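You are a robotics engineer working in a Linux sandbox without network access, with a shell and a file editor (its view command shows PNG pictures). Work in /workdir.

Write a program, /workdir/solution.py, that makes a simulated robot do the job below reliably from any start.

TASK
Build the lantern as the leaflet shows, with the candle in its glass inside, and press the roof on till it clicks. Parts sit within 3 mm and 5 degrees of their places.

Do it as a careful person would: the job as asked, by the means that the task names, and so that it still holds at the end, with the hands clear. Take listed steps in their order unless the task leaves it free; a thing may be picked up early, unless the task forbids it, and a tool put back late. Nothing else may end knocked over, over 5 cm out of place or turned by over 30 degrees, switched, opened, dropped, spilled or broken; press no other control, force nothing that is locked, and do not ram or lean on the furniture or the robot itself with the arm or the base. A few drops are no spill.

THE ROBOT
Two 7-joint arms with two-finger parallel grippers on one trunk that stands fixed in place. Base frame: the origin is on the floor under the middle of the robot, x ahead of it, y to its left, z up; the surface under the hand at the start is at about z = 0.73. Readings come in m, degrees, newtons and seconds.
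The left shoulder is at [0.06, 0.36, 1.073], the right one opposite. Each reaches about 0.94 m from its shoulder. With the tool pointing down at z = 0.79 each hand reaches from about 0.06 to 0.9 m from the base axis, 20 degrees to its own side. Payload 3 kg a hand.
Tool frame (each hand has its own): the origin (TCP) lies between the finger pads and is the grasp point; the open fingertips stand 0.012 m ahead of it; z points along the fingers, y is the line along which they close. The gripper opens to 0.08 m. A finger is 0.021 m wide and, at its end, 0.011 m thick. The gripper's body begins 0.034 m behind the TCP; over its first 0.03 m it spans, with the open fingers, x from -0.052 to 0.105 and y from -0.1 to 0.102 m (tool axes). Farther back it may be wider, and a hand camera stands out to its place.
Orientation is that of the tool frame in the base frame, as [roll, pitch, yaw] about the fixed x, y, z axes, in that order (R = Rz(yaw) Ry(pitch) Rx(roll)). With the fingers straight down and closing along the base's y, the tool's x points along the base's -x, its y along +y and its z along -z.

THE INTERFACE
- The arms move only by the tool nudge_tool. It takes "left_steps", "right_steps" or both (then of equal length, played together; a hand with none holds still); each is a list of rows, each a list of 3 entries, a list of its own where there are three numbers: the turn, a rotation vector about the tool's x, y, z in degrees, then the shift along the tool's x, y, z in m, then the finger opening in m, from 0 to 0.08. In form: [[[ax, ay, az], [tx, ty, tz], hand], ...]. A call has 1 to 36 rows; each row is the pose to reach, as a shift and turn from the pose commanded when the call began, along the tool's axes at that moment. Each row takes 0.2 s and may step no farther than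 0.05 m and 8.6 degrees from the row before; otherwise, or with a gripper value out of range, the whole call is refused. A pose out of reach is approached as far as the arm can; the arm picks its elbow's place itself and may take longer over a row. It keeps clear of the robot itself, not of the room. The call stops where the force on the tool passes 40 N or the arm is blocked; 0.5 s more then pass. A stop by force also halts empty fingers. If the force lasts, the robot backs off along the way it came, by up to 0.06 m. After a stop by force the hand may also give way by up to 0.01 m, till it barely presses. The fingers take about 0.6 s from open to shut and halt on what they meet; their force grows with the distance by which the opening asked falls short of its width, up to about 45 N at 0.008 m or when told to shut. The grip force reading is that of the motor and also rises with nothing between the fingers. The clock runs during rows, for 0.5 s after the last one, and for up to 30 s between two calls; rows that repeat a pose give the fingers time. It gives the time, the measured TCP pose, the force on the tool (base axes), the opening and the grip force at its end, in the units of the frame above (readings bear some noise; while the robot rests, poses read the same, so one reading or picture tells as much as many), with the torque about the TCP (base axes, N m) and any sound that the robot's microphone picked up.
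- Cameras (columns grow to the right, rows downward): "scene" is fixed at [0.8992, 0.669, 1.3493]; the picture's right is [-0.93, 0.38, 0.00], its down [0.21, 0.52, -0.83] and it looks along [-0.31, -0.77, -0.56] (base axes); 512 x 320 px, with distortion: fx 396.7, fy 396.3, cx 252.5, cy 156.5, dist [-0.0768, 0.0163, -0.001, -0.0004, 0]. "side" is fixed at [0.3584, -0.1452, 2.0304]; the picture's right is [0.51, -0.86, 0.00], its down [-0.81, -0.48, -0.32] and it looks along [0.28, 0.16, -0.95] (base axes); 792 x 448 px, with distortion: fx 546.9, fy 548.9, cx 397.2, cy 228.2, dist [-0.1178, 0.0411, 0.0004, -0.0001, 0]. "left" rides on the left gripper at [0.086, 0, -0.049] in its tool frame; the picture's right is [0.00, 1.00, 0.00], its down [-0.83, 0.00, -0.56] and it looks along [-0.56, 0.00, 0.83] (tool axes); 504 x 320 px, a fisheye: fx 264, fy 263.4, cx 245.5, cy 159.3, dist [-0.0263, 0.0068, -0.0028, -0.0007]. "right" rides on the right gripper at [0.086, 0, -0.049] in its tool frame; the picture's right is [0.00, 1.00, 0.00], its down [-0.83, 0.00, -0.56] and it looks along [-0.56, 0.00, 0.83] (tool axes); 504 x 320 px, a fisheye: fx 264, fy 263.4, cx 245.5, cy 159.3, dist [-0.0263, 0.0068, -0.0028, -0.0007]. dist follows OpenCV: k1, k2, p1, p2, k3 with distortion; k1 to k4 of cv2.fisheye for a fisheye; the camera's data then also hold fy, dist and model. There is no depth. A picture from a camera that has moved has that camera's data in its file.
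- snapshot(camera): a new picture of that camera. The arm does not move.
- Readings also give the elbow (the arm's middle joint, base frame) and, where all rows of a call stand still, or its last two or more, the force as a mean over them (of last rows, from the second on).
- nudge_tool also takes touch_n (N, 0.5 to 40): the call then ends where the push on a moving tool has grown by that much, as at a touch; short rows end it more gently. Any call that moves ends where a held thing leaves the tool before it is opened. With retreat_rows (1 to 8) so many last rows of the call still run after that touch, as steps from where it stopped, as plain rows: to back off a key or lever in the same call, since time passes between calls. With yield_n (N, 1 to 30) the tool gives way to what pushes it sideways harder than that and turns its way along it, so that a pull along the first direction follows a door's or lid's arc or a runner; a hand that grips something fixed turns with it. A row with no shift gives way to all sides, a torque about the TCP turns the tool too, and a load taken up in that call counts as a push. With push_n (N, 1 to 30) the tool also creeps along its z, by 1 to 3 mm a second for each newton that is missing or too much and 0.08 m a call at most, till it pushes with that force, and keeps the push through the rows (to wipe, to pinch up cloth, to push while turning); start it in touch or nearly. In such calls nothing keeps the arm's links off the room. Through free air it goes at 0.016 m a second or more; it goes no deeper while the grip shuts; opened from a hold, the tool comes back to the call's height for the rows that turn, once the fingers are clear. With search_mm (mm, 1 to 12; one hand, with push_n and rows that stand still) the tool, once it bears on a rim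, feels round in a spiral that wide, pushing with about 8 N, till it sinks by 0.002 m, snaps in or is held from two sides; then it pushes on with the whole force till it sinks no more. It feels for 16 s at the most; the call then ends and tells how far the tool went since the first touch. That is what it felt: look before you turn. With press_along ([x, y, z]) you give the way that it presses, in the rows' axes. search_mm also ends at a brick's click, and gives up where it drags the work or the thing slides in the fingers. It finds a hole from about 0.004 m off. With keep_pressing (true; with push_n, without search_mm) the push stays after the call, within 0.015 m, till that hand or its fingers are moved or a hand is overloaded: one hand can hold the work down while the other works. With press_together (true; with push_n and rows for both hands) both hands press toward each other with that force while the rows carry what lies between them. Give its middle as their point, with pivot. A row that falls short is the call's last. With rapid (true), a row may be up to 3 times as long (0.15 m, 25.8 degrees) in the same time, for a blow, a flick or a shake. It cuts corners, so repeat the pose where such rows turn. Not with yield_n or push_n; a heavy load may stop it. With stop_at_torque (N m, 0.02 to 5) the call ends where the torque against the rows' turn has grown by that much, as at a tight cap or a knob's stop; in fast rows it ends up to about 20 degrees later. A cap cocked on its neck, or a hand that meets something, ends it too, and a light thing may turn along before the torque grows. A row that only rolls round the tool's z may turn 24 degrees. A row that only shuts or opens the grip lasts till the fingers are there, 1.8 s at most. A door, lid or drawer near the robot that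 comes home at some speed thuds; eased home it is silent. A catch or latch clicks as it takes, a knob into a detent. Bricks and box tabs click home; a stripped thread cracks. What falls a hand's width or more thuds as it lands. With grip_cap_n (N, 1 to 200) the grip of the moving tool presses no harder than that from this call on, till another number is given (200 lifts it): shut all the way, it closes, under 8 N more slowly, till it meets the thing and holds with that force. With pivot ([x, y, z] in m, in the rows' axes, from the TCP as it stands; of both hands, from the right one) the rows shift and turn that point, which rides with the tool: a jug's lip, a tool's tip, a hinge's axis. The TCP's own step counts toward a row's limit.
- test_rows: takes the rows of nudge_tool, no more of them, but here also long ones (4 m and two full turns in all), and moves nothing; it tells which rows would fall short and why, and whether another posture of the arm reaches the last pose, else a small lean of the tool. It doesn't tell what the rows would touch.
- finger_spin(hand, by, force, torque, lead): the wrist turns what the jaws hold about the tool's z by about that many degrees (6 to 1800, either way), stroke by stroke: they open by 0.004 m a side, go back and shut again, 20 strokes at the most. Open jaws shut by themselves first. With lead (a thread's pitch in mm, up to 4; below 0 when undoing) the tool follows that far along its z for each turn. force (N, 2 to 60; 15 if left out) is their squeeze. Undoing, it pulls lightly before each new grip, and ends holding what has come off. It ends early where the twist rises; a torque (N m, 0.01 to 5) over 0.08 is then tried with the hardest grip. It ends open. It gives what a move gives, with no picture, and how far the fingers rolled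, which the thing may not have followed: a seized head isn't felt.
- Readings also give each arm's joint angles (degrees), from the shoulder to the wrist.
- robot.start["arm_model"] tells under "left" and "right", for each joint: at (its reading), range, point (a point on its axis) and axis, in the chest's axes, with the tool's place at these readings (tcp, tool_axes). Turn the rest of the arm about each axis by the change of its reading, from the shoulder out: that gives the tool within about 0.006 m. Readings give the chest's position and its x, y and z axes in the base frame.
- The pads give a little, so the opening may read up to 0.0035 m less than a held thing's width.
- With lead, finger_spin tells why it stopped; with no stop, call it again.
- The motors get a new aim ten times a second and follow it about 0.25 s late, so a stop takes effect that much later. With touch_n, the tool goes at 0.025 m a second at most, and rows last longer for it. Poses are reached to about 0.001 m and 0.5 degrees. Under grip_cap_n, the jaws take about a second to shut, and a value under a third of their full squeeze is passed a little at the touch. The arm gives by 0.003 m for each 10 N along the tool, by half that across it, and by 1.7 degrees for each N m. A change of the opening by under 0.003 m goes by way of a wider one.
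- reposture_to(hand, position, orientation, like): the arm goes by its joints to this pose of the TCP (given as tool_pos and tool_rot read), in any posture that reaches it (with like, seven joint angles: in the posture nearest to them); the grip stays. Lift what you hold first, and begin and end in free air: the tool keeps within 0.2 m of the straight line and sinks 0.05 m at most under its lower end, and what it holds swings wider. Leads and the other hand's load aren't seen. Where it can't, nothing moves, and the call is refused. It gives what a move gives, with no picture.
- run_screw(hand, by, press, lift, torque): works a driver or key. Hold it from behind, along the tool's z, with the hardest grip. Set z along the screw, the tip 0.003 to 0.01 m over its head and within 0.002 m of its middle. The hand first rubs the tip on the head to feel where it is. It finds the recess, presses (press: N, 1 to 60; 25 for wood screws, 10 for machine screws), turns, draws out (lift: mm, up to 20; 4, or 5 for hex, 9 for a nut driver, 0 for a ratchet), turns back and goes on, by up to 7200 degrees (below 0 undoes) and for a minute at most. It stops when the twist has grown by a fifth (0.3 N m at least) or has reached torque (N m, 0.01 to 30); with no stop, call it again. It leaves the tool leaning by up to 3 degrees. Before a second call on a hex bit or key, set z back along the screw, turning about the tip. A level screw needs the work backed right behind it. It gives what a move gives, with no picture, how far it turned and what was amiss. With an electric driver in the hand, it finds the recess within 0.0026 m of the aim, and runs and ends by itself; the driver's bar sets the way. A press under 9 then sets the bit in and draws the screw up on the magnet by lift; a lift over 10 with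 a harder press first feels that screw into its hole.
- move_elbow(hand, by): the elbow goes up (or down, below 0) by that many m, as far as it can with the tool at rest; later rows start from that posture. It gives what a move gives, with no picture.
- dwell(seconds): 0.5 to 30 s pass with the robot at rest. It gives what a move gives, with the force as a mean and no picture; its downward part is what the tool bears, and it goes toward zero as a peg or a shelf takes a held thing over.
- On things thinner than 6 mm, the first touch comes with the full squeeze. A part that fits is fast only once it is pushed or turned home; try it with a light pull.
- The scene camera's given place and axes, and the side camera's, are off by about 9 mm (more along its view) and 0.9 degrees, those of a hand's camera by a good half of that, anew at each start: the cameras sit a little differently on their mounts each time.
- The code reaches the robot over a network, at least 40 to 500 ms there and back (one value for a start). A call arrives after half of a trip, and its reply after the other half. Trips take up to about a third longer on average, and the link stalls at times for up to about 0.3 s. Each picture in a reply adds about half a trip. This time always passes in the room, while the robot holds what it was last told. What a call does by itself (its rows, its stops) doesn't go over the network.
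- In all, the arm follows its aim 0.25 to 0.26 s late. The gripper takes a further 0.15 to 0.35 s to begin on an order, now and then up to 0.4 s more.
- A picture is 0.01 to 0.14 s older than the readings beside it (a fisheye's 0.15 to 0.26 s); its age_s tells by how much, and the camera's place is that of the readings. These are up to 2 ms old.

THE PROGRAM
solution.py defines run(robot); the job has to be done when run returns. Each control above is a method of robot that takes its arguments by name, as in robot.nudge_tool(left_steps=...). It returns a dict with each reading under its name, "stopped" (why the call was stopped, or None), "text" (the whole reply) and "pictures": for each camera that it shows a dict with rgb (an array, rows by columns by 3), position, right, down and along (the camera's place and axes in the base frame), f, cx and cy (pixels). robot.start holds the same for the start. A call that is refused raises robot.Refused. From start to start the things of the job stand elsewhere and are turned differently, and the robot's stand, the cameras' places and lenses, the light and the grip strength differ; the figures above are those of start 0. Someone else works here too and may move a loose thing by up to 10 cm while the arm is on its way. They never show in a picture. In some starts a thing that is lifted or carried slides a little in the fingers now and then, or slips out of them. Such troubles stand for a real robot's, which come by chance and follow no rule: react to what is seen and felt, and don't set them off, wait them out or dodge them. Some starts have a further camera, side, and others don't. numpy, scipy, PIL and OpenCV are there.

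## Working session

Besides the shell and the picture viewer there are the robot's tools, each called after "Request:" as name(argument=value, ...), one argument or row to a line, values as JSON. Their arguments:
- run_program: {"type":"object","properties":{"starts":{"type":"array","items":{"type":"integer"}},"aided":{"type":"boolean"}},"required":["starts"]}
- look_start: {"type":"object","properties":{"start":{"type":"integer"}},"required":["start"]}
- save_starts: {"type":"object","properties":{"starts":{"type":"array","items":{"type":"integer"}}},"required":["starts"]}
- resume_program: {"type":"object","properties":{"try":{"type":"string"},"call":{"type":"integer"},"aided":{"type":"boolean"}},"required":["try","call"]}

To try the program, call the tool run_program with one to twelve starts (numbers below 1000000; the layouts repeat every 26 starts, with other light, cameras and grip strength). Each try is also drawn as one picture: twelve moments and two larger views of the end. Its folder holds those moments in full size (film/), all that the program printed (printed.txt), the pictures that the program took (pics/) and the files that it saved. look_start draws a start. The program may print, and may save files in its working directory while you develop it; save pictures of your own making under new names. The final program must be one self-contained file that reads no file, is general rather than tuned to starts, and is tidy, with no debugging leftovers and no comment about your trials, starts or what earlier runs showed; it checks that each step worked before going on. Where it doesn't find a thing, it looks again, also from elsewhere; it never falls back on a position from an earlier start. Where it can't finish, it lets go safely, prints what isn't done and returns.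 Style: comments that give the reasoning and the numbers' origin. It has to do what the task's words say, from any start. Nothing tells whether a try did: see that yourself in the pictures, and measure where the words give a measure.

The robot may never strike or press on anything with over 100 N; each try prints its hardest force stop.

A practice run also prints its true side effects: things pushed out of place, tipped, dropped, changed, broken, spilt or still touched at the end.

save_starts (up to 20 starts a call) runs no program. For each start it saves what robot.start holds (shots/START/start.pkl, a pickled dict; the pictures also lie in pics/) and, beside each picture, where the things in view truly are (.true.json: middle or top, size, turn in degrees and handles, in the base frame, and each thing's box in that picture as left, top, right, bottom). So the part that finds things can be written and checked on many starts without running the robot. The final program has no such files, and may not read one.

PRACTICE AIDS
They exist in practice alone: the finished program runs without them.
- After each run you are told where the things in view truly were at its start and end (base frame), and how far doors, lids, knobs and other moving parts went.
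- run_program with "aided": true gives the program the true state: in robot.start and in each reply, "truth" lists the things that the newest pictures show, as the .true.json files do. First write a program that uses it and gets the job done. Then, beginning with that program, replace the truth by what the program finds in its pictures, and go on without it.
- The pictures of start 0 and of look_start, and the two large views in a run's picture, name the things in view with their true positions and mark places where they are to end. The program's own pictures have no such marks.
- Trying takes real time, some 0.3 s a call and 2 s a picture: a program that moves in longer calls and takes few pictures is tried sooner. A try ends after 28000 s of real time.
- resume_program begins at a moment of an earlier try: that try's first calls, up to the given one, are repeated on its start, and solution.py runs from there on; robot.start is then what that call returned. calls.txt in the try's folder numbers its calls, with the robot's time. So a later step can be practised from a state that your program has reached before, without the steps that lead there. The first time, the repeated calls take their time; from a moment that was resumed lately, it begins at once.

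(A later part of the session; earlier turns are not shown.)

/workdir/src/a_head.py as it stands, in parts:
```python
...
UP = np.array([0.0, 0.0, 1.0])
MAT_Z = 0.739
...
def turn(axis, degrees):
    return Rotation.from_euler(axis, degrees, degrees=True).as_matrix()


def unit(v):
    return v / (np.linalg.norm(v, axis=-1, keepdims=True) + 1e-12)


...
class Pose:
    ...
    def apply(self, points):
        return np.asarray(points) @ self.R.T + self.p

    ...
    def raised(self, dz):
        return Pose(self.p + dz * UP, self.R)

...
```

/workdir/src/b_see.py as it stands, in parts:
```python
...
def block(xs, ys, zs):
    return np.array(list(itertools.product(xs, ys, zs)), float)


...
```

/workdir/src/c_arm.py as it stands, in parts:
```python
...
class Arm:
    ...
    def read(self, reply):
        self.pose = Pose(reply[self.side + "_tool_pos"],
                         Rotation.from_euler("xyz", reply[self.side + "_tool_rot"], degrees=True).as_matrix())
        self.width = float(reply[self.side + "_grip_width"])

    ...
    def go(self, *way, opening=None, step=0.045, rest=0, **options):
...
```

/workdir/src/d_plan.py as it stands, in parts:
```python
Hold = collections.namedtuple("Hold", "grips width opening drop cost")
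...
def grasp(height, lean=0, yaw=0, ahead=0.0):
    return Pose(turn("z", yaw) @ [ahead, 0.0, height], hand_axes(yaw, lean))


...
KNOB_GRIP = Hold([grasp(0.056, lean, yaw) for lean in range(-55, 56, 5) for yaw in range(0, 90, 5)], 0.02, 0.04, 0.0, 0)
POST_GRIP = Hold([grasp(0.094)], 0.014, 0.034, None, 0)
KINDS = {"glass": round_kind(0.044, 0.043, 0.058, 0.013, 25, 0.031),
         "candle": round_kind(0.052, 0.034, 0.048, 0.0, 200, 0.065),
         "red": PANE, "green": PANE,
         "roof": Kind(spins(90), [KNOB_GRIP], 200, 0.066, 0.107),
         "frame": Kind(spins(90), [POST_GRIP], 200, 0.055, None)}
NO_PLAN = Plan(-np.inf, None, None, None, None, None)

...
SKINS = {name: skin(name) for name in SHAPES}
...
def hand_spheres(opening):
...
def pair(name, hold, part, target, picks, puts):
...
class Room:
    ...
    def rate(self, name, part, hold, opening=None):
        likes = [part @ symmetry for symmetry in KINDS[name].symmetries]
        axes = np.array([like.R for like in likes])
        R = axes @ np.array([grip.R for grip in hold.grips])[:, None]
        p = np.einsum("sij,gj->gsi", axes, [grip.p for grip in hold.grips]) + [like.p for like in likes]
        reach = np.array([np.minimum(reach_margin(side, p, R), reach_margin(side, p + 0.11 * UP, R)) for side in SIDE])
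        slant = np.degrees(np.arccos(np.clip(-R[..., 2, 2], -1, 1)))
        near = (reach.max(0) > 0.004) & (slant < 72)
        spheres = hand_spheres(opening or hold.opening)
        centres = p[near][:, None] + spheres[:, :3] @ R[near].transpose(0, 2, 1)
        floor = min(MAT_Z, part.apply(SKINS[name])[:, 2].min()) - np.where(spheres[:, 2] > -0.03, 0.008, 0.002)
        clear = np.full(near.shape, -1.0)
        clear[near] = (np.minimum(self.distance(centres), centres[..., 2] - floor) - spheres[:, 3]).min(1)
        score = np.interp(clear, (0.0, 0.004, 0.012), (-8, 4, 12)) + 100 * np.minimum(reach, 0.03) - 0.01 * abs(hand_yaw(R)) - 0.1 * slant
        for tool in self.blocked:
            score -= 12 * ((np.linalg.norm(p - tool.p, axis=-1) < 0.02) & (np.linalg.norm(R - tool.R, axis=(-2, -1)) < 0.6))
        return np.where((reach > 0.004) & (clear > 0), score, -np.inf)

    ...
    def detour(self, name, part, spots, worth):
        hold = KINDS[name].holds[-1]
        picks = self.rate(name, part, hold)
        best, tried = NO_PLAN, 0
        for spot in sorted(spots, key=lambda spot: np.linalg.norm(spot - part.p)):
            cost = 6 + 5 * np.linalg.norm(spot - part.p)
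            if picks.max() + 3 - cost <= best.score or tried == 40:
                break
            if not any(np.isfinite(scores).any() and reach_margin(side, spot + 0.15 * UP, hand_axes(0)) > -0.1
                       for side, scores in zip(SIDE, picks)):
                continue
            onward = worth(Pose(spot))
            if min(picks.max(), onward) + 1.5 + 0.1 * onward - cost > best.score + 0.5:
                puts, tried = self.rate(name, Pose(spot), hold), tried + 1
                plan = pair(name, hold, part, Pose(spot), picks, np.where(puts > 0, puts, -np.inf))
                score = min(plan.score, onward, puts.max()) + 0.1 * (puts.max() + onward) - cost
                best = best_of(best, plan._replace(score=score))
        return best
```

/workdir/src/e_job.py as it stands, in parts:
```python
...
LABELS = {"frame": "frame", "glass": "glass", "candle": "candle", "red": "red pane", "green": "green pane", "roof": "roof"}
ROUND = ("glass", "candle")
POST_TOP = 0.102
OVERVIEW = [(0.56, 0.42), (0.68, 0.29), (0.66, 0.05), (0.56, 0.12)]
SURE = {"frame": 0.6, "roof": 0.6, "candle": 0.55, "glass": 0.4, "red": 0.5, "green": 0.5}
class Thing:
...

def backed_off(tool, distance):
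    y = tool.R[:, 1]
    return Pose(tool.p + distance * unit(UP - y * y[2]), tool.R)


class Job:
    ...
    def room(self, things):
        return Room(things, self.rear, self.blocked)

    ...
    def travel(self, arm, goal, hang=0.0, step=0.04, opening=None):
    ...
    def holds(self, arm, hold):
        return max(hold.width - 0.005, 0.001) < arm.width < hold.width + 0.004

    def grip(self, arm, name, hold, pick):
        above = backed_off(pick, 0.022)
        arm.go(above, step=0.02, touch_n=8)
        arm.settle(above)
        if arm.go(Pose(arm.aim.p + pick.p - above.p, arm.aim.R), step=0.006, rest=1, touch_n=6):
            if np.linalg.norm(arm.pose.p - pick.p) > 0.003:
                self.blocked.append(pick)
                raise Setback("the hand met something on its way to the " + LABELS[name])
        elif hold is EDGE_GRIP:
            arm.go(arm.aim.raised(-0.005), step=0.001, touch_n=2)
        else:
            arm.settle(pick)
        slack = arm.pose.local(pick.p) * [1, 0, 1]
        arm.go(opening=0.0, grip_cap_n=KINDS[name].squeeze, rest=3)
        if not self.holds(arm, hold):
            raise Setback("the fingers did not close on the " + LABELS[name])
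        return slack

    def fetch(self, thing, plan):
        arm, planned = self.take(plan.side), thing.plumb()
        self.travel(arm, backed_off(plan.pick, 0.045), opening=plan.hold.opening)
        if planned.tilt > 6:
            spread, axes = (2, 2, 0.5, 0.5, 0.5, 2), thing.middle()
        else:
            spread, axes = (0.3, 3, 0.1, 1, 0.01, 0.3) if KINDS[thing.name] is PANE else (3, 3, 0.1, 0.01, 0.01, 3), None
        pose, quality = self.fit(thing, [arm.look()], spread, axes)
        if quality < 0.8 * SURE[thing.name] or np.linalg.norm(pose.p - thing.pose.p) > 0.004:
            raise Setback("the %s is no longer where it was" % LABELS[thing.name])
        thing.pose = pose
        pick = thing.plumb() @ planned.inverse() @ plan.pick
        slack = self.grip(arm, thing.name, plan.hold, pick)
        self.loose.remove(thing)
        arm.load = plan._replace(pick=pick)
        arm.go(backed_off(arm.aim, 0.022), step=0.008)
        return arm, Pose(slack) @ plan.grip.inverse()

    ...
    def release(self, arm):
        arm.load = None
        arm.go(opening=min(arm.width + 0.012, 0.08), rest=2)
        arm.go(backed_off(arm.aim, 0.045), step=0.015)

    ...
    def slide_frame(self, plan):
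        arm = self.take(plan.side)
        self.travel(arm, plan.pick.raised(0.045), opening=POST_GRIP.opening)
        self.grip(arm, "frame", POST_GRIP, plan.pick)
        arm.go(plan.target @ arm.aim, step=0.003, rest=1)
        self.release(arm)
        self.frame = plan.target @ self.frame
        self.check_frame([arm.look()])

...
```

```bash
cd /workdir && python - <<'EOF'
p='/workdir/src/d_plan.py'; s=open(p).read()
s=s.replace('''POST_GRIP =''','''KNOB_SIDEWAYS = Hold([grasp(0.055, lean, yaw) @ Pose(-0.006 * UP) for lean in (-85, -80, -70, -60, 60, 70)
                      for yaw in range(0, 90, 5)], 0.02, 0.04, None, 0)
POST_GRIP =''')
s=s.replace("[KNOB_GRIP], 200","[KNOB_GRIP, KNOB_SIDEWAYS], 200")
s=s.replace('''        centres = p[near]''','''        if part.tilt > 6:
            spheres = np.vstack([spheres, spheres - [0.0, 0.0, STAND_OFF, 0.0]])
        centres = p[near]''')
s=s.replace("NO_PLAN = ","STAND_OFF = 0.05\nNO_PLAN = ")
s=s.replace('''        hold = KINDS[name].holds[-1]
''','''        hold, rest = KINDS[name].holds[name in ROUND or part.tilt > 80], Pose()
        if hold is KNOB_SIDEWAYS:
            swing = Rotation.from_rotvec((part.tilt - 30) * unit(np.cross(part.R[:, 2], UP)), degrees=True)
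            rest = Pose(R=swing.as_matrix() @ part.R)
            rest = rest.raised(-rest.apply(SKINS[name])[:, 2].min())
''')
s=s.replace("self.rate(name, Pose(spot), hold), tried + 1","self.rate(name, Pose(spot) @ rest, hold), tried + 1").replace("pair(name, hold, part, Pose(spot), picks","pair(name, hold, part, Pose(spot) @ rest, picks")
s=s.replace("STAND_OFF = 0.05\n",'ROUND = ("glass", "candle")\nSTAND_OFF = 0.05\n')
open(p,'w').write(s)

p='/workdir/src/e_job.py'; s=open(p).read()
s=s.replace('ROUND = ("glass", "candle")\n','')
s=s.replace('''def backed_off(tool, distance):
    y = tool.R[:, 1]
    return Pose(tool.p + distance * unit(UP - y * y[2]), tool.R)
''','''def way_up(tool):
    y = tool.R[:, 1]
    return unit(UP - y * y[2])
''')
s=s.replace('''    def grip(self, arm, name, hold, pick):
        above = backed_off(pick, 0.022)
''','''    def grip(self, arm, name, hold, pick, away=UP):
        above = Pose(0.022 * away) @ pick
''')
s=s.replace('''        self.travel(arm, backed_off(plan.pick, 0.045), opening=plan.hold.opening)
''','''        away = -plan.pick.R[:, 2] if planned.tilt > 6 else way_up(plan.pick)
        self.travel(arm, Pose(STAND_OFF * away) @ plan.pick, opening=plan.hold.opening)
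''')
s=s.replace("plan.hold, pick)\n        self.loose","plan.hold, pick, away)\n        self.loose")
s=s.replace("arm.go(backed_off(arm.aim, 0.022), step=0.008)","arm.go(Pose(0.022 * way_up(arm.aim)) @ arm.aim, step=0.008)")
s=s.replace("arm.go(backed_off(arm.aim, 0.045), step=0.015)","arm.go(Pose(STAND_OFF * way_up(arm.aim)) @ arm.aim, step=0.015)")
s=s.replace("plan.pick.raised(0.045)","plan.pick.raised(STAND_OFF)")
open(p,'w').write(s)
EOF
cat > t13.py <<'EOF'
exec(open('off.py').read()+open('src/c_arm.py').read()+open('src/e_job.py').read())
for lean in (-90,-85,-80,-70,60,70,80):
    sp=hand_spheres(.04); sp=sp[sp[:,2]<-.03]
    print(lean,[round(1e3*(cdist((grasp(.055,lean,y)@Pose(-.006*UP)).apply(sp[:,:3]),SKINS['roof'])-sp[:,3:]).min(),1) for y in (0,20,45)])
F=Pose([.68,-.02,MAT_Z]); room=Room([Thing('frame',F)],.89,[]); sp=block(np.arange(.65,.83,.03),np.arange(-.3,-.15,.03),(MAT_Z,))
for t,y0 in ((130,0),(135,45)):
  o=[]
  for az in range(0,360,45):
    P=Pose([.75,-.2,0],turn('z',az)@turn('y',t)@turn('z',y0)); P=P.raised(MAT_Z-P.apply(SKINS['roof'])[:,2].min())
    pl=room.detour('roof',P,sp,lambda s:12); o.append(f"{az}:{pl.score:.0f}"+(f"/{180-pl.pick.tilt:.0f}>{180-(pl.target@pl.grip).tilt:.0f}" if pl.side else ''))
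  print(t,o)
EOF
python t13.py
```

```text
-90 [np.float64(-3.4), np.float64(-7.3), np.float64(-12.0)]
-85 [np.float64(1.7), np.float64(-3.7), np.float64(-5.1)]
-80 [np.float64(7.6), np.float64(2.6), np.float64(1.5)]
-70 [np.float64(19.7), np.float64(14.9), np.float64(13.1)]
60 [np.float64(28.9), np.float64(27.6), np.float64(16.1)]
70 [np.float64(24.3), np.float64(19.4), np.float64(9.4)]
80 [np.float64(14.3), np.float64(11.2), np.float64(7.4)]
130 ['0:-inf', '45:-inf', '90:-inf', '135:-inf', '180:-inf', '225:-inf', '270:-inf', '315:-inf']
135 ['0:-inf', '45:-inf', '90:-inf', '135:-inf', '180:-inf', '225:-inf', '270:-inf', '315:-inf']
```

```bash
cd /workdir && cat mk.sh && wc -l src/*.py && cat src/a_head.py src/b_see.py
```

```text
#!/bin/bash
cd /workdir; (for f in src/a_head.py src/b_see.py src/b_find.py src/d_plan.py src/c_arm.py src/e_job.py; do cat $f; echo; echo; done; [ "$1" = final ] || cat src/z_dbg.py) > solution.py; python -m pyflakes solution.py 2>/dev/null; mkdir -p /tmp/imp; (cd /tmp/imp; python -c "import runpy;runpy.run_path(\"/workdir/solution.py\")"); wc -l solution.py
   67 src/a_head.py
   63 src/b_find.py
  203 src/b_see.py
   81 src/c_arm.py
  157 src/d_plan.py
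  434 src/e_job.py
   59 src/z_dbg.py
   16 src/z_drop.py
 1080 total
import collections
import itertools
import math

import cv2
import numpy as np
from scipy.ndimage import gaussian_filter1d, map_coordinates
from scipy.spatial import ConvexHull, cKDTree
from scipy.spatial.distance import cdist
from scipy.spatial.transform import Rotation

UP = np.array([0.0, 0.0, 1.0])
MAT_Z = 0.739
SHOULDER = {"left": np.array([0.06, 0.36, 1.073]), "right": np.array([0.06, -0.36, 1.073])}
SIDE = {"left": 1.0, "right": -1.0}


def turn(axis, degrees):
    return Rotation.from_euler(axis, degrees, degrees=True).as_matrix()


def unit(v):
    return v / (np.linalg.norm(v, axis=-1, keepdims=True) + 1e-12)


def wrap(degrees, period=360.0):
    return (degrees + period / 2) % period - period / 2


class Pose:
    def __init__(self, p=(0.0, 0.0, 0.0), R=None):
        self.p = np.array(p, float)
        self.R = np.eye(3) if R is None else R

    def __matmul__(self, other):
        return Pose(self.p + self.R @ other.p, self.R @ other.R)

    def inverse(self):
        return Pose(-self.R.T @ self.p, self.R.T)

    def apply(self, points):
        return np.asarray(points) @ self.R.T + self.p

    def local(self, points):
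        return (np.asarray(points) - self.p) @ self.R

    def raised(self, dz):
        return Pose(self.p + dz * UP, self.R)

    def at_height(self, z):
        return self.raised(z - self.p[2])

    @property
    def yaw(self):
        return math.degrees(math.atan2(self.R[1, 0] - self.R[0, 1], self.R[0, 0] + self.R[1, 1]))

    @property
    def tilt(self):
        return math.degrees(math.acos(np.clip(self.R[2, 2], -1, 1)))


def hand_axes(yaw, lean=0.0):
    return turn("z", yaw) @ turn("y", -lean) @ np.diag([-1.0, 1.0, -1.0])


def hand_yaw(R):
    return np.degrees(np.arctan2(-R[..., 0, 1], R[..., 1, 1]))
MOUNT = Pose([0.086, 0.0, -0.049], turn("y", -34.2) @ turn("z", 90))


def block(xs, ys, zs):
    return np.array(list(itertools.product(xs, ys, zs)), float)


def circle(radius, z, n=40):
    a = np.arange(n) * 2 * math.pi / n
    return np.column_stack([radius * np.cos(a), radius * np.sin(a), np.full(n, z)])


def turned(*profile):
    return np.vstack([circle(r, z) for r, z in profile])


def squared(*profile):
    return np.vstack([block((-h, h), (-h, h), (z,)) for h, z in profile])


POSTS = [np.vstack([block((0.0321 * i, 0.046 * i), (0.0321 * j, 0.046 * j), (0.011, 0.098)),
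                    block((0.0321 * i, 0.0452 * i), (0.0321 * j, 0.0452 * j), (0.102,))]) for i in (-1, 1) for j in (-1, 1)]
PLATE = np.vstack([block((-a, a), (-b, b), (0.0036, 0.011)) for a, b in ((0.052, 0.0507), (0.0507, 0.052))])
SHAPES = {
    "frame": [("dark", piece) for piece in [PLATE] + POSTS],
    "glass": [("amber", turned((0.0215, 0.0013), (0.0219, 0.0403)))],
    "candle": [("red", turned((0.0171, 0.0205), (0.0171, 0.0515), (0.0162, 0.0525)))],
    "red": [("red", block((-0.0355, 0.0355), (-0.0015, 0.0015), (0.0, 0.089)))],
    "green": [("green", block((-0.0355, 0.0355), (-0.0015, 0.0015), (0.0, 0.089)))],
    "roof": [("dark", squared((0.0499, 0.0), (0.0519, 0.0067), (0.0519, 0.0093), (0.042, 0.012))),
             ("dark", squared((0.042, 0.012), (0.012, 0.038))),
             ("brass", turned((0.01, 0.0453), (0.01, 0.058), (0.006, 0.062)))],
    "rack": [("wood", block((-0.046, 0.046), (-0.099, 0.099), (0.0, 0.017)))],
}
RIM = (0.0193, 0.0219, 0.0403)
CLASSES = ("mat", "dark", "red", "green", "brass", "amber", "rim")
CONTRAST = {"dark": 0.12, "rim": 0.12, "red": 0.15, "green": 0.08, "amber": 0.06, "brass": 0.15}


def hand_outline(tool, opening):
    pieces = [np.vstack([block((-0.0105, 0.0105), (s * (opening / 2 + a), s * (opening / 2 + b)), (z,)) for a, b, z in piece])
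              for s in (-1, 1) for piece in ([(0.0, 0.015, 0.011), (0.0, 0.017, -0.01)],
                                             [(0.0, 0.017, -0.008), (0.012, 0.045, -0.034)])]
    return [tool.apply(piece) for piece in pieces + [block((-0.032, 0.032), (-0.102, 0.102), (-0.034, -0.1))]]


class View:
    def __init__(self, eye, picture, tool, hands):
        self.eye, self.lens, self.tool, self.hands = eye, picture, tool, hands
        rgb = picture["rgb"].astype(np.float32)
        if eye.cast is None:
            eye.cast = self.mat_colour(rgb)
        rgb /= eye.cast
        r, g, b = rgb.transpose(2, 0, 1)
        grey = (abs(r - g) < 0.04 * g) & (abs(b - g) < 0.04 * g)
        r, g, b = rgb.transpose(2, 0, 1) / (np.percentile(g[grey], 70) if grey.mean() > 0.05 else 170.0)
        amber = (r - b) / (r + b + 0.1)
        red = (r - g) / (r + g + 0.1)
        self.linear = [r ** 2.2, g ** 2.2, b ** 2.2]
        self.channels = {"dark": -np.minimum(g, 1.3) ** 2.2, "rim": -np.minimum(g, 1.2), "red": red, "green": -red,
                         "amber": np.minimum(amber, 0.2), "brass": amber}
        plain = (abs(red) < 0.04) & (abs(amber) < 0.045)
        line = cv2.morphologyEx(np.minimum(g, 1.0), cv2.MORPH_BLACKHAT, np.ones((7, 7)))
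        self.classes = np.dstack([plain & (g > 0.6), (abs(red) < 0.08) & (abs(amber) < 0.1) & (g < 0.56), red > 0.25,
                                  red < -0.08, (amber > 0.27) & (red < 0.2), (amber > 0.045) & (amber < 0.25) & (g > 0.55),
                                  cv2.dilate(line, np.ones((3, 3))) > 0.1, g >= 0])

    def mat_colour(self, rgb):
        u, v, seen = self.pixels(block(np.arange(0.62, 0.88, 0.01), np.arange(-0.3, 0.3, 0.01), (MAT_Z,)) - self.pose.p)
        c = rgb[v[seen].astype(int), u[seen].astype(int)]
        c = c[c[:, 1] > 0.75 * np.percentile(c[:, 1], 80)]
        warm = c[:, 0] / c[:, 2]
        c = np.median(c[warm < 1.1 * np.percentile(warm, 20)], 0)
        return c / c[1]

    @property
    def pose(self):
        return self.tool @ self.eye.mount

    def pixels(self, rays):
        x, y, z = np.moveaxis(rays @ self.pose.R, -1, 0)
        r = np.hypot(x, y) + 1e-12
        angle = np.arctan2(r, z)
        scale = angle / r * np.polyval([*self.lens["dist"][::-1], 1.0], angle ** 2)
        u, v = self.lens["cx"] + self.lens["f"] * scale * x, self.lens["cy"] + self.lens["fy"] * scale * y
        rows, columns = self.lens["rgb"].shape[:2]
        return u, v, (angle < 1.0) & (u > 1) & (u < columns - 2) & (v > 1) & (v < rows - 2)


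def outline(vertices, eye):
    rays = vertices - eye
    ahead = unit(unit(rays).mean(0))
    a = unit(np.cross(ahead, [0.31, 0.57, 0.76]))
    flat = rays @ np.column_stack([a, np.cross(ahead, a)]) / np.maximum(rays @ ahead, 1e-4)[:, None]
    loop = vertices[cv2.convexHull(flat.astype(np.float32), returnPoints=False)[:, 0]]
    normals = unit(np.cross(loop - eye, np.roll(loop, -1, 0) - eye))
    return loop, normals * -np.sign(normals @ ahead)[:, None]


def covers(vertices, eye, rays, margin):
    return (rays @ outline(vertices, eye)[1].T).max(-1) < margin


def contour(name, pose, view, others):
    eye, pixel = view.pose.p, 1 / view.lens["f"]
    pieces = [(colour, pose.apply(vertices)) for colour, vertices in SHAPES[name]]
    curves = [(colour, vertices, 1.0) for colour, vertices in pieces]
    if name == "glass" and pose.local(eye)[2] > RIM[2] + 0.01:
        curves += [("rim", pose.apply(circle(r, RIM[2])), sign) for r, sign in ((RIM[0], -1.0), (RIM[1], 1.0))]
    for colour, vertices, sign in curves:
        loop, normals = outline(vertices, eye)
        ends = np.roll(loop, -1, 0)
        run = np.r_[0, np.cumsum(np.linalg.norm(unit(ends - eye) - unit(loop - eye), axis=1))]
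        at = np.arange(0.5 * pixel, run[-1], 3 * pixel)
        k = np.searchsorted(run, at) - 1
        t = (at - run[k]) / (run[k + 1] - run[k])
        near, far = np.linalg.norm(loop[k] - eye, axis=1), np.linalg.norm(ends[k] - eye, axis=1)
        t = t * near / (t * near + (1 - t) * far)
        points, normals = loop[k] + t[:, None] * (ends[k] - loop[k]), sign * normals[k]
        rays, distance = unit(points - eye), np.linalg.norm(points - eye, axis=1)
        keep = view.pixels(rays)[2]
        if name in ("red", "green") and pose.tilt < 20:
            keep &= points[:, 2] > MAT_Z + 0.021
        for other, body in pieces:
            if body is not vertices and colour != "rim" and (other == colour or colour == "dark"):
                keep &= ~covers(body, eye, rays + 2 * pixel * normals, 0.0) & ~covers(body, eye, rays, -0.3 * pixel)
        for other, body in others + [("dark", piece) for piece in view.hands]:
            hides = (distance > np.linalg.norm(body.mean(0) - eye)) | (other == colour) | (colour in ("dark", "rim"))
            keep &= ~(hides & covers(body, eye, rays, 2.5 * pixel))
        yield colour, points[keep], normals[keep]


def across(image, view, points, normals, offsets):
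    rays = unit(points - view.pose.p)[:, None] + offsets[..., None] / view.lens["f"] * normals[:, None]
    u, v, _ = view.pixels(rays)
    return map_coordinates(image, [v, u], order=1, mode="nearest")


def edges(name, pose, view, others, window):
    s = np.arange(-window - 1, window + 1.25, 0.5)
    found = []
    for colour, points, normals in contour(name, pose, view, others):
        values = across(view.channels[colour], view, points, normals, s)
        steps = (values[:, :-4] - values[:, 4:]) / CONTRAST[colour]
        a, b, c = steps[:, :-2], steps[:, 1:-1], steps[:, 2:]
        merit = ((b >= a) & (b > c)) * np.sqrt(np.maximum(b, 0)) * np.exp(-0.5 * (s[3:-3] / window) ** 2)
        i, k = np.arange(len(steps)), merit.argmax(1)
        a, b, c = a[i, k], b[i, k], c[i, k]
        offset = s[k + 3] + 0.25 * np.clip((a - c) / np.minimum(a - 2 * b + c, -1e-9), -1, 1)
        if colour in ("red", "green"):
            strip = np.stack([across(plane, view, points, normals, offset[:, None] + np.linspace(-2, 3, 11))
                              for plane in view.linear], -1)
            strip -= strip[:, :1]
            outside = (strip * strip[:, -1:]).sum(-1) / ((strip[:, -1:] ** 2).sum(-1) + 1e-9)
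            offset += np.clip(3.25 - 0.5 * np.clip(outside, 0, 1).sum(1), -1.0, 1.5)
        scale = view.lens["f"] / np.linalg.norm(points - view.pose.p, axis=1)
        found.append((points, normals * scale[:, None], steps, offset, np.clip(b, 0, 1) * (merit[i, k] > 0)))
    return [np.concatenate(column) for column in zip(*found)]


def lever(points, normals, axes):
    return np.hstack([normals @ axes.R, np.cross(points - axes.p, normals) @ axes.R])


def moved(pose, axes, twist):
    return axes @ Pose(twist[:3], Rotation.from_rotvec(twist[3:]).as_matrix()) @ axes.inverse() @ pose


def fit(name, start, views, others, spread, axes=None, eyes=()):
    axes = axes or start
    sigma = np.r_[np.array(spread[:3]) / 1000, np.radians(spread[3:]), [0.004, 0.004, 0.008, 0.008, 0.008, 0.008] * len(eyes)]
    mounts, x = [eye.mount for eye in eyes], np.zeros(len(sigma))
    if not eyes:
        points, normals, steps, _, _ = map(np.concatenate, zip(*(edges(name, start, v, others, 24) for v in views)))
        if len(points) < 12:
            return start, 0.0
        J, steps = lever(points, normals, axes), np.pad(np.tanh(np.maximum(steps, 0)), ((0, 0), (1, 1)))
        random = np.random.default_rng(0)
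        pool = random.normal(size=(600, 6)) * 1.3
        for blur, scatter in ((4.0, 0.3), (2.0, 0.12), (1.0, 0.05), (0.5, 0.0)):
            table = gaussian_filter1d(steps, blur, axis=1)
            k = np.clip(np.rint(2 * (pool * sigma) @ J.T).astype(int) + 49, 0, 98)
            score = table[np.arange(len(J)), k].mean(1) - 0.002 * (pool ** 2).sum(1)
            best = pool[np.argsort(-score)[:20]]
            pool = np.vstack([best, np.repeat(best, 20, 0) + scatter * random.normal(size=(400, 6))])
        x = best[0] * sigma
    for window in (14, 10, 7, 5, 3, 2, 2) if eyes else (3, 2, 2):
        pose, rows, offsets, weights = moved(start, axes, x[:6]), [], [], []
        for view in views:
            points, normals, _, offset, weight = edges(name, pose, view, others, window)
            rows.append(np.hstack([lever(points, normals, axes)]
                                  + [-lever(points, normals, view.pose) * (view.eye is eye) for eye in eyes]))
            offsets.append(offset)
            weights.append(weight)
        J, offset, weight = np.concatenate(rows), np.concatenate(offsets), np.concatenate(weights)
        step = np.zeros(len(x))
        for _ in range(6):
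            w = 0.3 * weight / (1 + ((offset - J @ step) / (0.25 * window)) ** 2)
            step = np.linalg.solve(J.T @ (J * w[:, None]) + np.diag(sigma ** -2), J.T @ (w * offset) - x / sigma ** 2)
        x += step
        for i, eye in enumerate(eyes):
            eye.mount = mounts[i] @ moved(Pose(), Pose(), x[6 + 6 * i:12 + 6 * i])
    return moved(start, axes, x[:6]), float(np.sum(weight * (abs(offset - J @ step) < 1.0)) / (len(J) + 5))
```

```bash
cd /workdir && cat src/b_find.py src/d_plan.py
```

```text
CELL, LAYER = 0.003, 0.006
XS, YS, ZS = np.arange(0.46, 1.0, CELL), np.arange(-0.56, 0.5, CELL), MAT_Z + LAYER * np.arange(17)
SHEET = block((-0.03, -0.015, 0.0, 0.015, 0.03), (0.0,), (0.024, 0.042, 0.06, 0.078, 0.084))
MARGIN = np.vstack([block((-0.044, 0.044), (0.0,), (0.042, 0.06, 0.078)), block((-0.03, 0.0, 0.03), (0.0,), (0.098,))])
PROBES = {
    "frame": [("dark", 0.4, block((-0.04, 0.0, 0.04), (-0.04, 0.0, 0.04), (0.012,))),
              ("dark", 0.6, block((-0.039, 0.039), (-0.039, 0.039), (0.06, 0.078, 0.096))),
              ("dark", -0.5, squared((0.07, 0.012))), ("dark", -0.3, block((-0.07, 0.07), (0.0,), (0.012,)))],
    "roof": [("dark", 0.6, np.vstack([squared((0.043, 0.012), (0.025, 0.024)), circle(0.043, 0.012, 4)])),
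             ("brass", 0.4, circle(0.003, 0.054, 4)), ("dark", -0.4, circle(0.068, 0.006, 4))],
    "candle": [("red", 1.0, np.vstack([circle(0.011, z, 6) for z in (0.03, 0.048)])), ("red", -1.0, circle(0.03, 0.042, 8)),
               ("green", 0.3, circle(0.011, 0.006, 6))],
    "glass": [("amber", 0.4, circle(0.008, 0.024, 6)), ("rim", 0.6, circle(0.0206, 0.0403, 20)),
              ("rim", -0.3, circle(0.032, 0.0403, 20))],
    "red": [("red", 1.0, SHEET), ("red", -0.4, MARGIN)],
    "green": [("green", 1.0, SHEET), ("green", -0.4, MARGIN)],
}


def colour_volume(views):
    sums = np.zeros((len(ZS), len(XS), len(YS), len(CLASSES) + 1), np.float32)
    cells = np.dstack([*np.meshgrid(XS, YS, indexing="ij"), np.zeros(sums.shape[1:3])])
    for view in views:
        for layer, z in zip(sums, ZS):
            u, v, seen = view.pixels(cells + z * UP - view.pose.p)
            layer[seen] += view.classes[np.rint(v[seen]).astype(int), np.rint(u[seen]).astype(int)]
    return dict(zip(CLASSES, np.moveaxis(sums[..., :-1] / (sums[..., -1:] + 0.5), -1, 0).copy()))


def upright(name):
    yaws = {"frame": range(-45, 45, 15), "roof": range(-45, 45, 15), "glass": [0], "candle": [0]}.get(name, range(-90, 90, 10))
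    return [Pose(R=turn("z", yaw)) for yaw in yaws]


def fallen(name):
    corners = np.vstack([vertices for _, vertices in SHAPES[name]] + [[0.0, 0.0, 0.0]])
    level = [turn("z", yaw) @ turn("x", 90) for yaw in range(0, 360, 15)]
    return [Pose(-R @ corners.mean(0) * [1, 1, 0] - (corners @ R[2]).min() * UP, R)
            for R in level + list(Rotation.random(400, 0).as_matrix())]


def candidates(name, volume, allowed, postures, count, per_place=1):
    scores = np.zeros((len(postures), *allowed.shape), np.float32)
    for score, posture in zip(scores, postures):
        for colour, weight, points in PROBES[name]:
            for i, j, k in np.rint(posture.apply(points) / (CELL, CELL, LAYER)).astype(int):
                score += weight / len(points) * np.roll(volume[colour][np.clip(k, 0, len(ZS) - 1)], (-i, -j), (0, 1))
    scores *= allowed
    for _ in range(count):
        _, i, j = np.unravel_index(scores.argmax(), scores.shape)
        i, j = max(i - 5, 0), max(j - 5, 0)
        place = scores[:, i:i + 11, j:j + 11]
        for k in np.argsort(-place.max((1, 2)))[:per_place]:
            di, dj = np.unravel_index(place[k].argmax(), place[k].shape)
            yield Pose([XS[i + di], YS[j + dj], MAT_Z]) @ postures[k]
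        place[:] = 0


def mat_cells(volume):
    plain = cv2.morphologyEx((volume["mat"][0] > 0.45).astype(np.uint8), cv2.MORPH_OPEN, np.ones((3, 3)))
    _, labels, stats, _ = cv2.connectedComponentsWithStats(plain)
    cells = np.argwhere(labels == 1 + stats[1:, cv2.CC_STAT_AREA].argmax())[:, ::-1].astype(np.int32)
    return cv2.fillConvexPoly(np.zeros_like(plain), cv2.convexHull(cells), 1)
Hold = collections.namedtuple("Hold", "grips width opening drop cost")
Kind = collections.namedtuple("Kind", "symmetries holds squeeze radius entry")
Plan = collections.namedtuple("Plan", "score side pick grip hold target")


def grasp(height, lean=0, yaw=0, ahead=0.0):
    return Pose(turn("z", yaw) @ [ahead, 0.0, height], hand_axes(yaw, lean))


def spins(step):
    return [Pose(R=turn("z", yaw)) for yaw in range(0, 360, step)]


def edge_grasp(lean):
    sin, cos = math.sin(math.radians(lean)), math.cos(math.radians(lean))
    return grasp(0.077, lean, 90, math.copysign(0.012 * abs(sin) + 0.0105 * cos - 0.0015, -lean))


def round_kind(height, width, opening, drop, squeeze, entry):
    leaning = [grasp(h, lean) for h in (height - 0.012, height) for lean in range(-60, 61, 5)]
    holds = [Hold([grasp(height)], width, opening, drop, 0), Hold(leaning, width, opening, None, 0)]
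    return Kind(spins(5), holds, squeeze, width / 2, entry)


FLAT_PINCH = Hold([grasp(h, lean) for h in (0.079, 0.071) for lean in range(-30, 31, 5)], 0.003, 0.03, 0.0, 0)
CORNER_PINCH = Hold([grasp(0.079, lean, 0, -0.025 * np.sign(lean)) for lean in range(-70, 71, 10)], 0.003, 0.022, 0.04, 8)
EDGE_GRIP = Hold([edge_grasp(lean) for lean in (-70, -65, -60, -55, 55, 60, 65, 70)], 0.071, 0.08, 0.045, 8)
PANE = Kind(spins(180) + [Pose(0.089 * UP, turn(axis, 180)) for axis in "xy"], [FLAT_PINCH, CORNER_PINCH, EDGE_GRIP], 200, 0.036, 0.107)
KNOB_GRIP = Hold([grasp(0.056, lean, yaw) for lean in range(-55, 56, 5) for yaw in range(0, 90, 5)], 0.02, 0.04, 0.0, 0)
KNOB_SIDEWAYS = Hold([grasp(0.055, lean, yaw) @ Pose(-0.006 * UP) for lean in (-85, -80, -70, -60, 60, 70)
                      for yaw in range(0, 90, 5)], 0.02, 0.04, None, 0)
POST_GRIP = Hold([grasp(0.094)], 0.014, 0.034, None, 0)
KINDS = {"glass": round_kind(0.044, 0.043, 0.058, 0.013, 25, 0.031),
         "candle": round_kind(0.052, 0.034, 0.048, 0.0, 200, 0.065),
         "red": PANE, "green": PANE,
         "roof": Kind(spins(90), [KNOB_GRIP, KNOB_SIDEWAYS], 200, 0.066, 0.107),
         "frame": Kind(spins(90), [POST_GRIP], 200, 0.055, None)}
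ROUND = ("glass", "candle")
STAND_OFF = 0.05
NO_PLAN = Plan(-np.inf, None, None, None, None, None)


def skin(name):
    points = []
    for _, vertices in SHAPES[name]:
        for a, b in {(a, b) for face in ConvexHull(vertices).simplices for a in face for b in face if a < b}:
            points.append(np.linspace(vertices[a], vertices[b], 2 + int(np.linalg.norm(vertices[a] - vertices[b]) / 0.006)))
    return np.unique(np.round(np.vstack(points), 3), axis=0)


SKINS = {name: skin(name) for name in SHAPES}
SKINS["candle"] = np.vstack([SKINS["candle"], circle(0.017, 0.0, 12), [[0.0, 0.0, 0.061]]])
SKINS["rack"] = np.vstack([SKINS["rack"], block(np.linspace(-0.046, 0.046, 14), np.linspace(-0.099, 0.099, 29), (0.017,))])


def hand_spheres(opening):
    spheres = [(0.0, 0.058, -0.073, 0.051), (0.0, -0.057, -0.081, 0.051)]
    spheres += [(0.0, y, -0.065, 0.032) for y in np.linspace(-0.072, 0.072, 7)]
    spheres += [(x, y, -0.04, 0.008) for x in (-0.026, 0.026) for y in np.linspace(-0.096, 0.096, 17)]
    spheres += [(x, y, -0.044, 0.012) for x in (-0.008, 0.008) for y in (-0.092, 0.092)]
    spheres += [(-0.046, y, -0.051, 0.0085) for y in (-0.014, -0.005, 0.005, 0.014)] + [(-0.036, 0.0, -0.068, 0.022)]
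    spheres += [(0.094, 0.0, -0.073, 0.026), (0.055, 0.0, -0.09, 0.023)]
    spheres += [(0.0, 0.0, -0.12, 0.055), (0.0, 0.0, -0.17, 0.07), (0.0, 0.0, -0.22, 0.07), (0.0, 0.0, -0.27, 0.07)]
    for i, j in itertools.product((-1, 1), repeat=2):
        spheres += [(x * i, (opening / 2 + y) * j, z, r)
                    for x, y, z, r in ((0.005, 0.0055, 0.0055, 0.0065), (0.004, 0.007, -0.005, 0.008), (0.0, 0.014, -0.02, 0.011))]
    return np.unique(spheres, axis=0)


def hands_apart(a, b):
    spheres = hand_spheres(0.08)
    return (cdist(a.apply(spheres[:, :3]), b.apply(spheres[:, :3])) - spheres[:, 3] - spheres[:, 3:]).min()


def reach_margin(side, p, R):
    d = p - 0.207 * R[..., :, 2] - SHOULDER[side]
    along = np.sum(d * R[..., :, 2], -1)
    across = np.sqrt(np.maximum(np.sum(d * d, -1) - along ** 2, 0))
    wrist = wrap(hand_yaw(R) - np.degrees(np.arctan2(d[..., 1], d[..., 0])) + 45 * SIDE[side])
    return np.minimum(0.7194 - np.hypot(across - 0.088, along), 0.001 * (154 - abs(wrist)))


def pair(name, hold, part, target, picks, puts):
    depth = 600 * np.array([grip.p[2] for grip in hold.grips])
    total = picks.max(2) + 0.5 * puts.max(2) - depth
    s, g = np.unravel_index(total.argmax(), total.shape)
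    if not np.isfinite(total[s, g]):
        return NO_PLAN
    first, second = (KINDS[name].symmetries[scores[s, g].argmax()] @ hold.grips[g] for scores in (picks, puts))
    return Plan(picks[s, g].max() - hold.cost, list(SIDE)[s], part @ first, second, hold, target)


def best_of(*plans):
    return max(plans, key=lambda plan: plan.score)


class Room:
    def __init__(self, things, rear, blocked):
        rise = np.linspace(0.0, 0.27, 15)[:, None]
        leaflet = np.dstack(np.broadcast_arrays(rear + 0.035 + 0.45 * rise, YS[::7], MAT_Z + rise)).reshape(-1, 3)
        self.tree = cKDTree(np.vstack([thing.pose.apply(SKINS[thing.name]) for thing in things] + [leaflet]))
        self.blocked = blocked

    def distance(self, points):
        return self.tree.query(points, distance_upper_bound=0.09)[0]

    def rate(self, name, part, hold, opening=None):
        likes = [part @ symmetry for symmetry in KINDS[name].symmetries]
        axes = np.array([like.R for like in likes])
        R = axes @ np.array([grip.R for grip in hold.grips])[:, None]
        p = np.einsum("sij,gj->gsi", axes, [grip.p for grip in hold.grips]) + [like.p for like in likes]
        reach = np.array([np.minimum(reach_margin(side, p, R), reach_margin(side, p + 0.11 * UP, R)) for side in SIDE])
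        slant = np.degrees(np.arccos(np.clip(-R[..., 2, 2], -1, 1)))
        near = (reach.max(0) > 0.004) & (slant < 72)
        spheres = hand_spheres(opening or hold.opening)
        if part.tilt > 6:
            spheres = np.vstack([spheres, spheres - [0.0, 0.0, STAND_OFF, 0.0]])
        centres = p[near][:, None] + spheres[:, :3] @ R[near].transpose(0, 2, 1)
        floor = min(MAT_Z, part.apply(SKINS[name])[:, 2].min()) - np.where(spheres[:, 2] > -0.03, 0.008, 0.002)
        clear = np.full(near.shape, -1.0)
        clear[near] = (np.minimum(self.distance(centres), centres[..., 2] - floor) - spheres[:, 3]).min(1)
        score = np.interp(clear, (0.0, 0.004, 0.012), (-8, 4, 12)) + 100 * np.minimum(reach, 0.03) - 0.01 * abs(hand_yaw(R)) - 0.1 * slant
        for tool in self.blocked:
            score -= 12 * ((np.linalg.norm(p - tool.p, axis=-1) < 0.02) & (np.linalg.norm(R - tool.R, axis=(-2, -1)) < 0.6))
        return np.where((reach > 0.004) & (clear > 0), score, -np.inf)

    def direct(self, name, part, seat):
        best = NO_PLAN
        for hold in KINDS[name].holds:
            if hold.drop is not None:
                target = seat.raised(hold.drop)
                puts = self.rate(name, target, hold, hold.width + 0.008)
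                best = best_of(best, pair(name, hold, part, target, self.rate(name, part, hold), puts))
        return best

    def detour(self, name, part, spots, worth):
        hold, rest = KINDS[name].holds[name in ROUND or part.tilt > 80], Pose()
        if hold is KNOB_SIDEWAYS:
            swing = Rotation.from_rotvec((part.tilt - 30) * unit(np.cross(part.R[:, 2], UP)), degrees=True)
            rest = Pose(R=swing.as_matrix() @ part.R)
            rest = rest.raised(-rest.apply(SKINS[name])[:, 2].min())
        picks = self.rate(name, part, hold)
        best, tried = NO_PLAN, 0
        for spot in sorted(spots, key=lambda spot: np.linalg.norm(spot - part.p)):
            cost = 6 + 5 * np.linalg.norm(spot - part.p)
            if picks.max() + 3 - cost <= best.score or tried == 40:
                break
            if not any(np.isfinite(scores).any() and reach_margin(side, spot + 0.15 * UP, hand_axes(0)) > -0.1
                       for side, scores in zip(SIDE, picks)):
                continue
            onward = worth(Pose(spot))
            if min(picks.max(), onward) + 1.5 + 0.1 * onward - cost > best.score + 0.5:
                puts, tried = self.rate(name, Pose(spot) @ rest, hold), tried + 1
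                plan = pair(name, hold, part, Pose(spot) @ rest, picks, np.where(puts > 0, puts, -np.inf))
                score = min(plan.score, onward, puts.max()) + 0.1 * (puts.max() + onward) - cost
                best = best_of(best, plan._replace(score=score))
        return best
```

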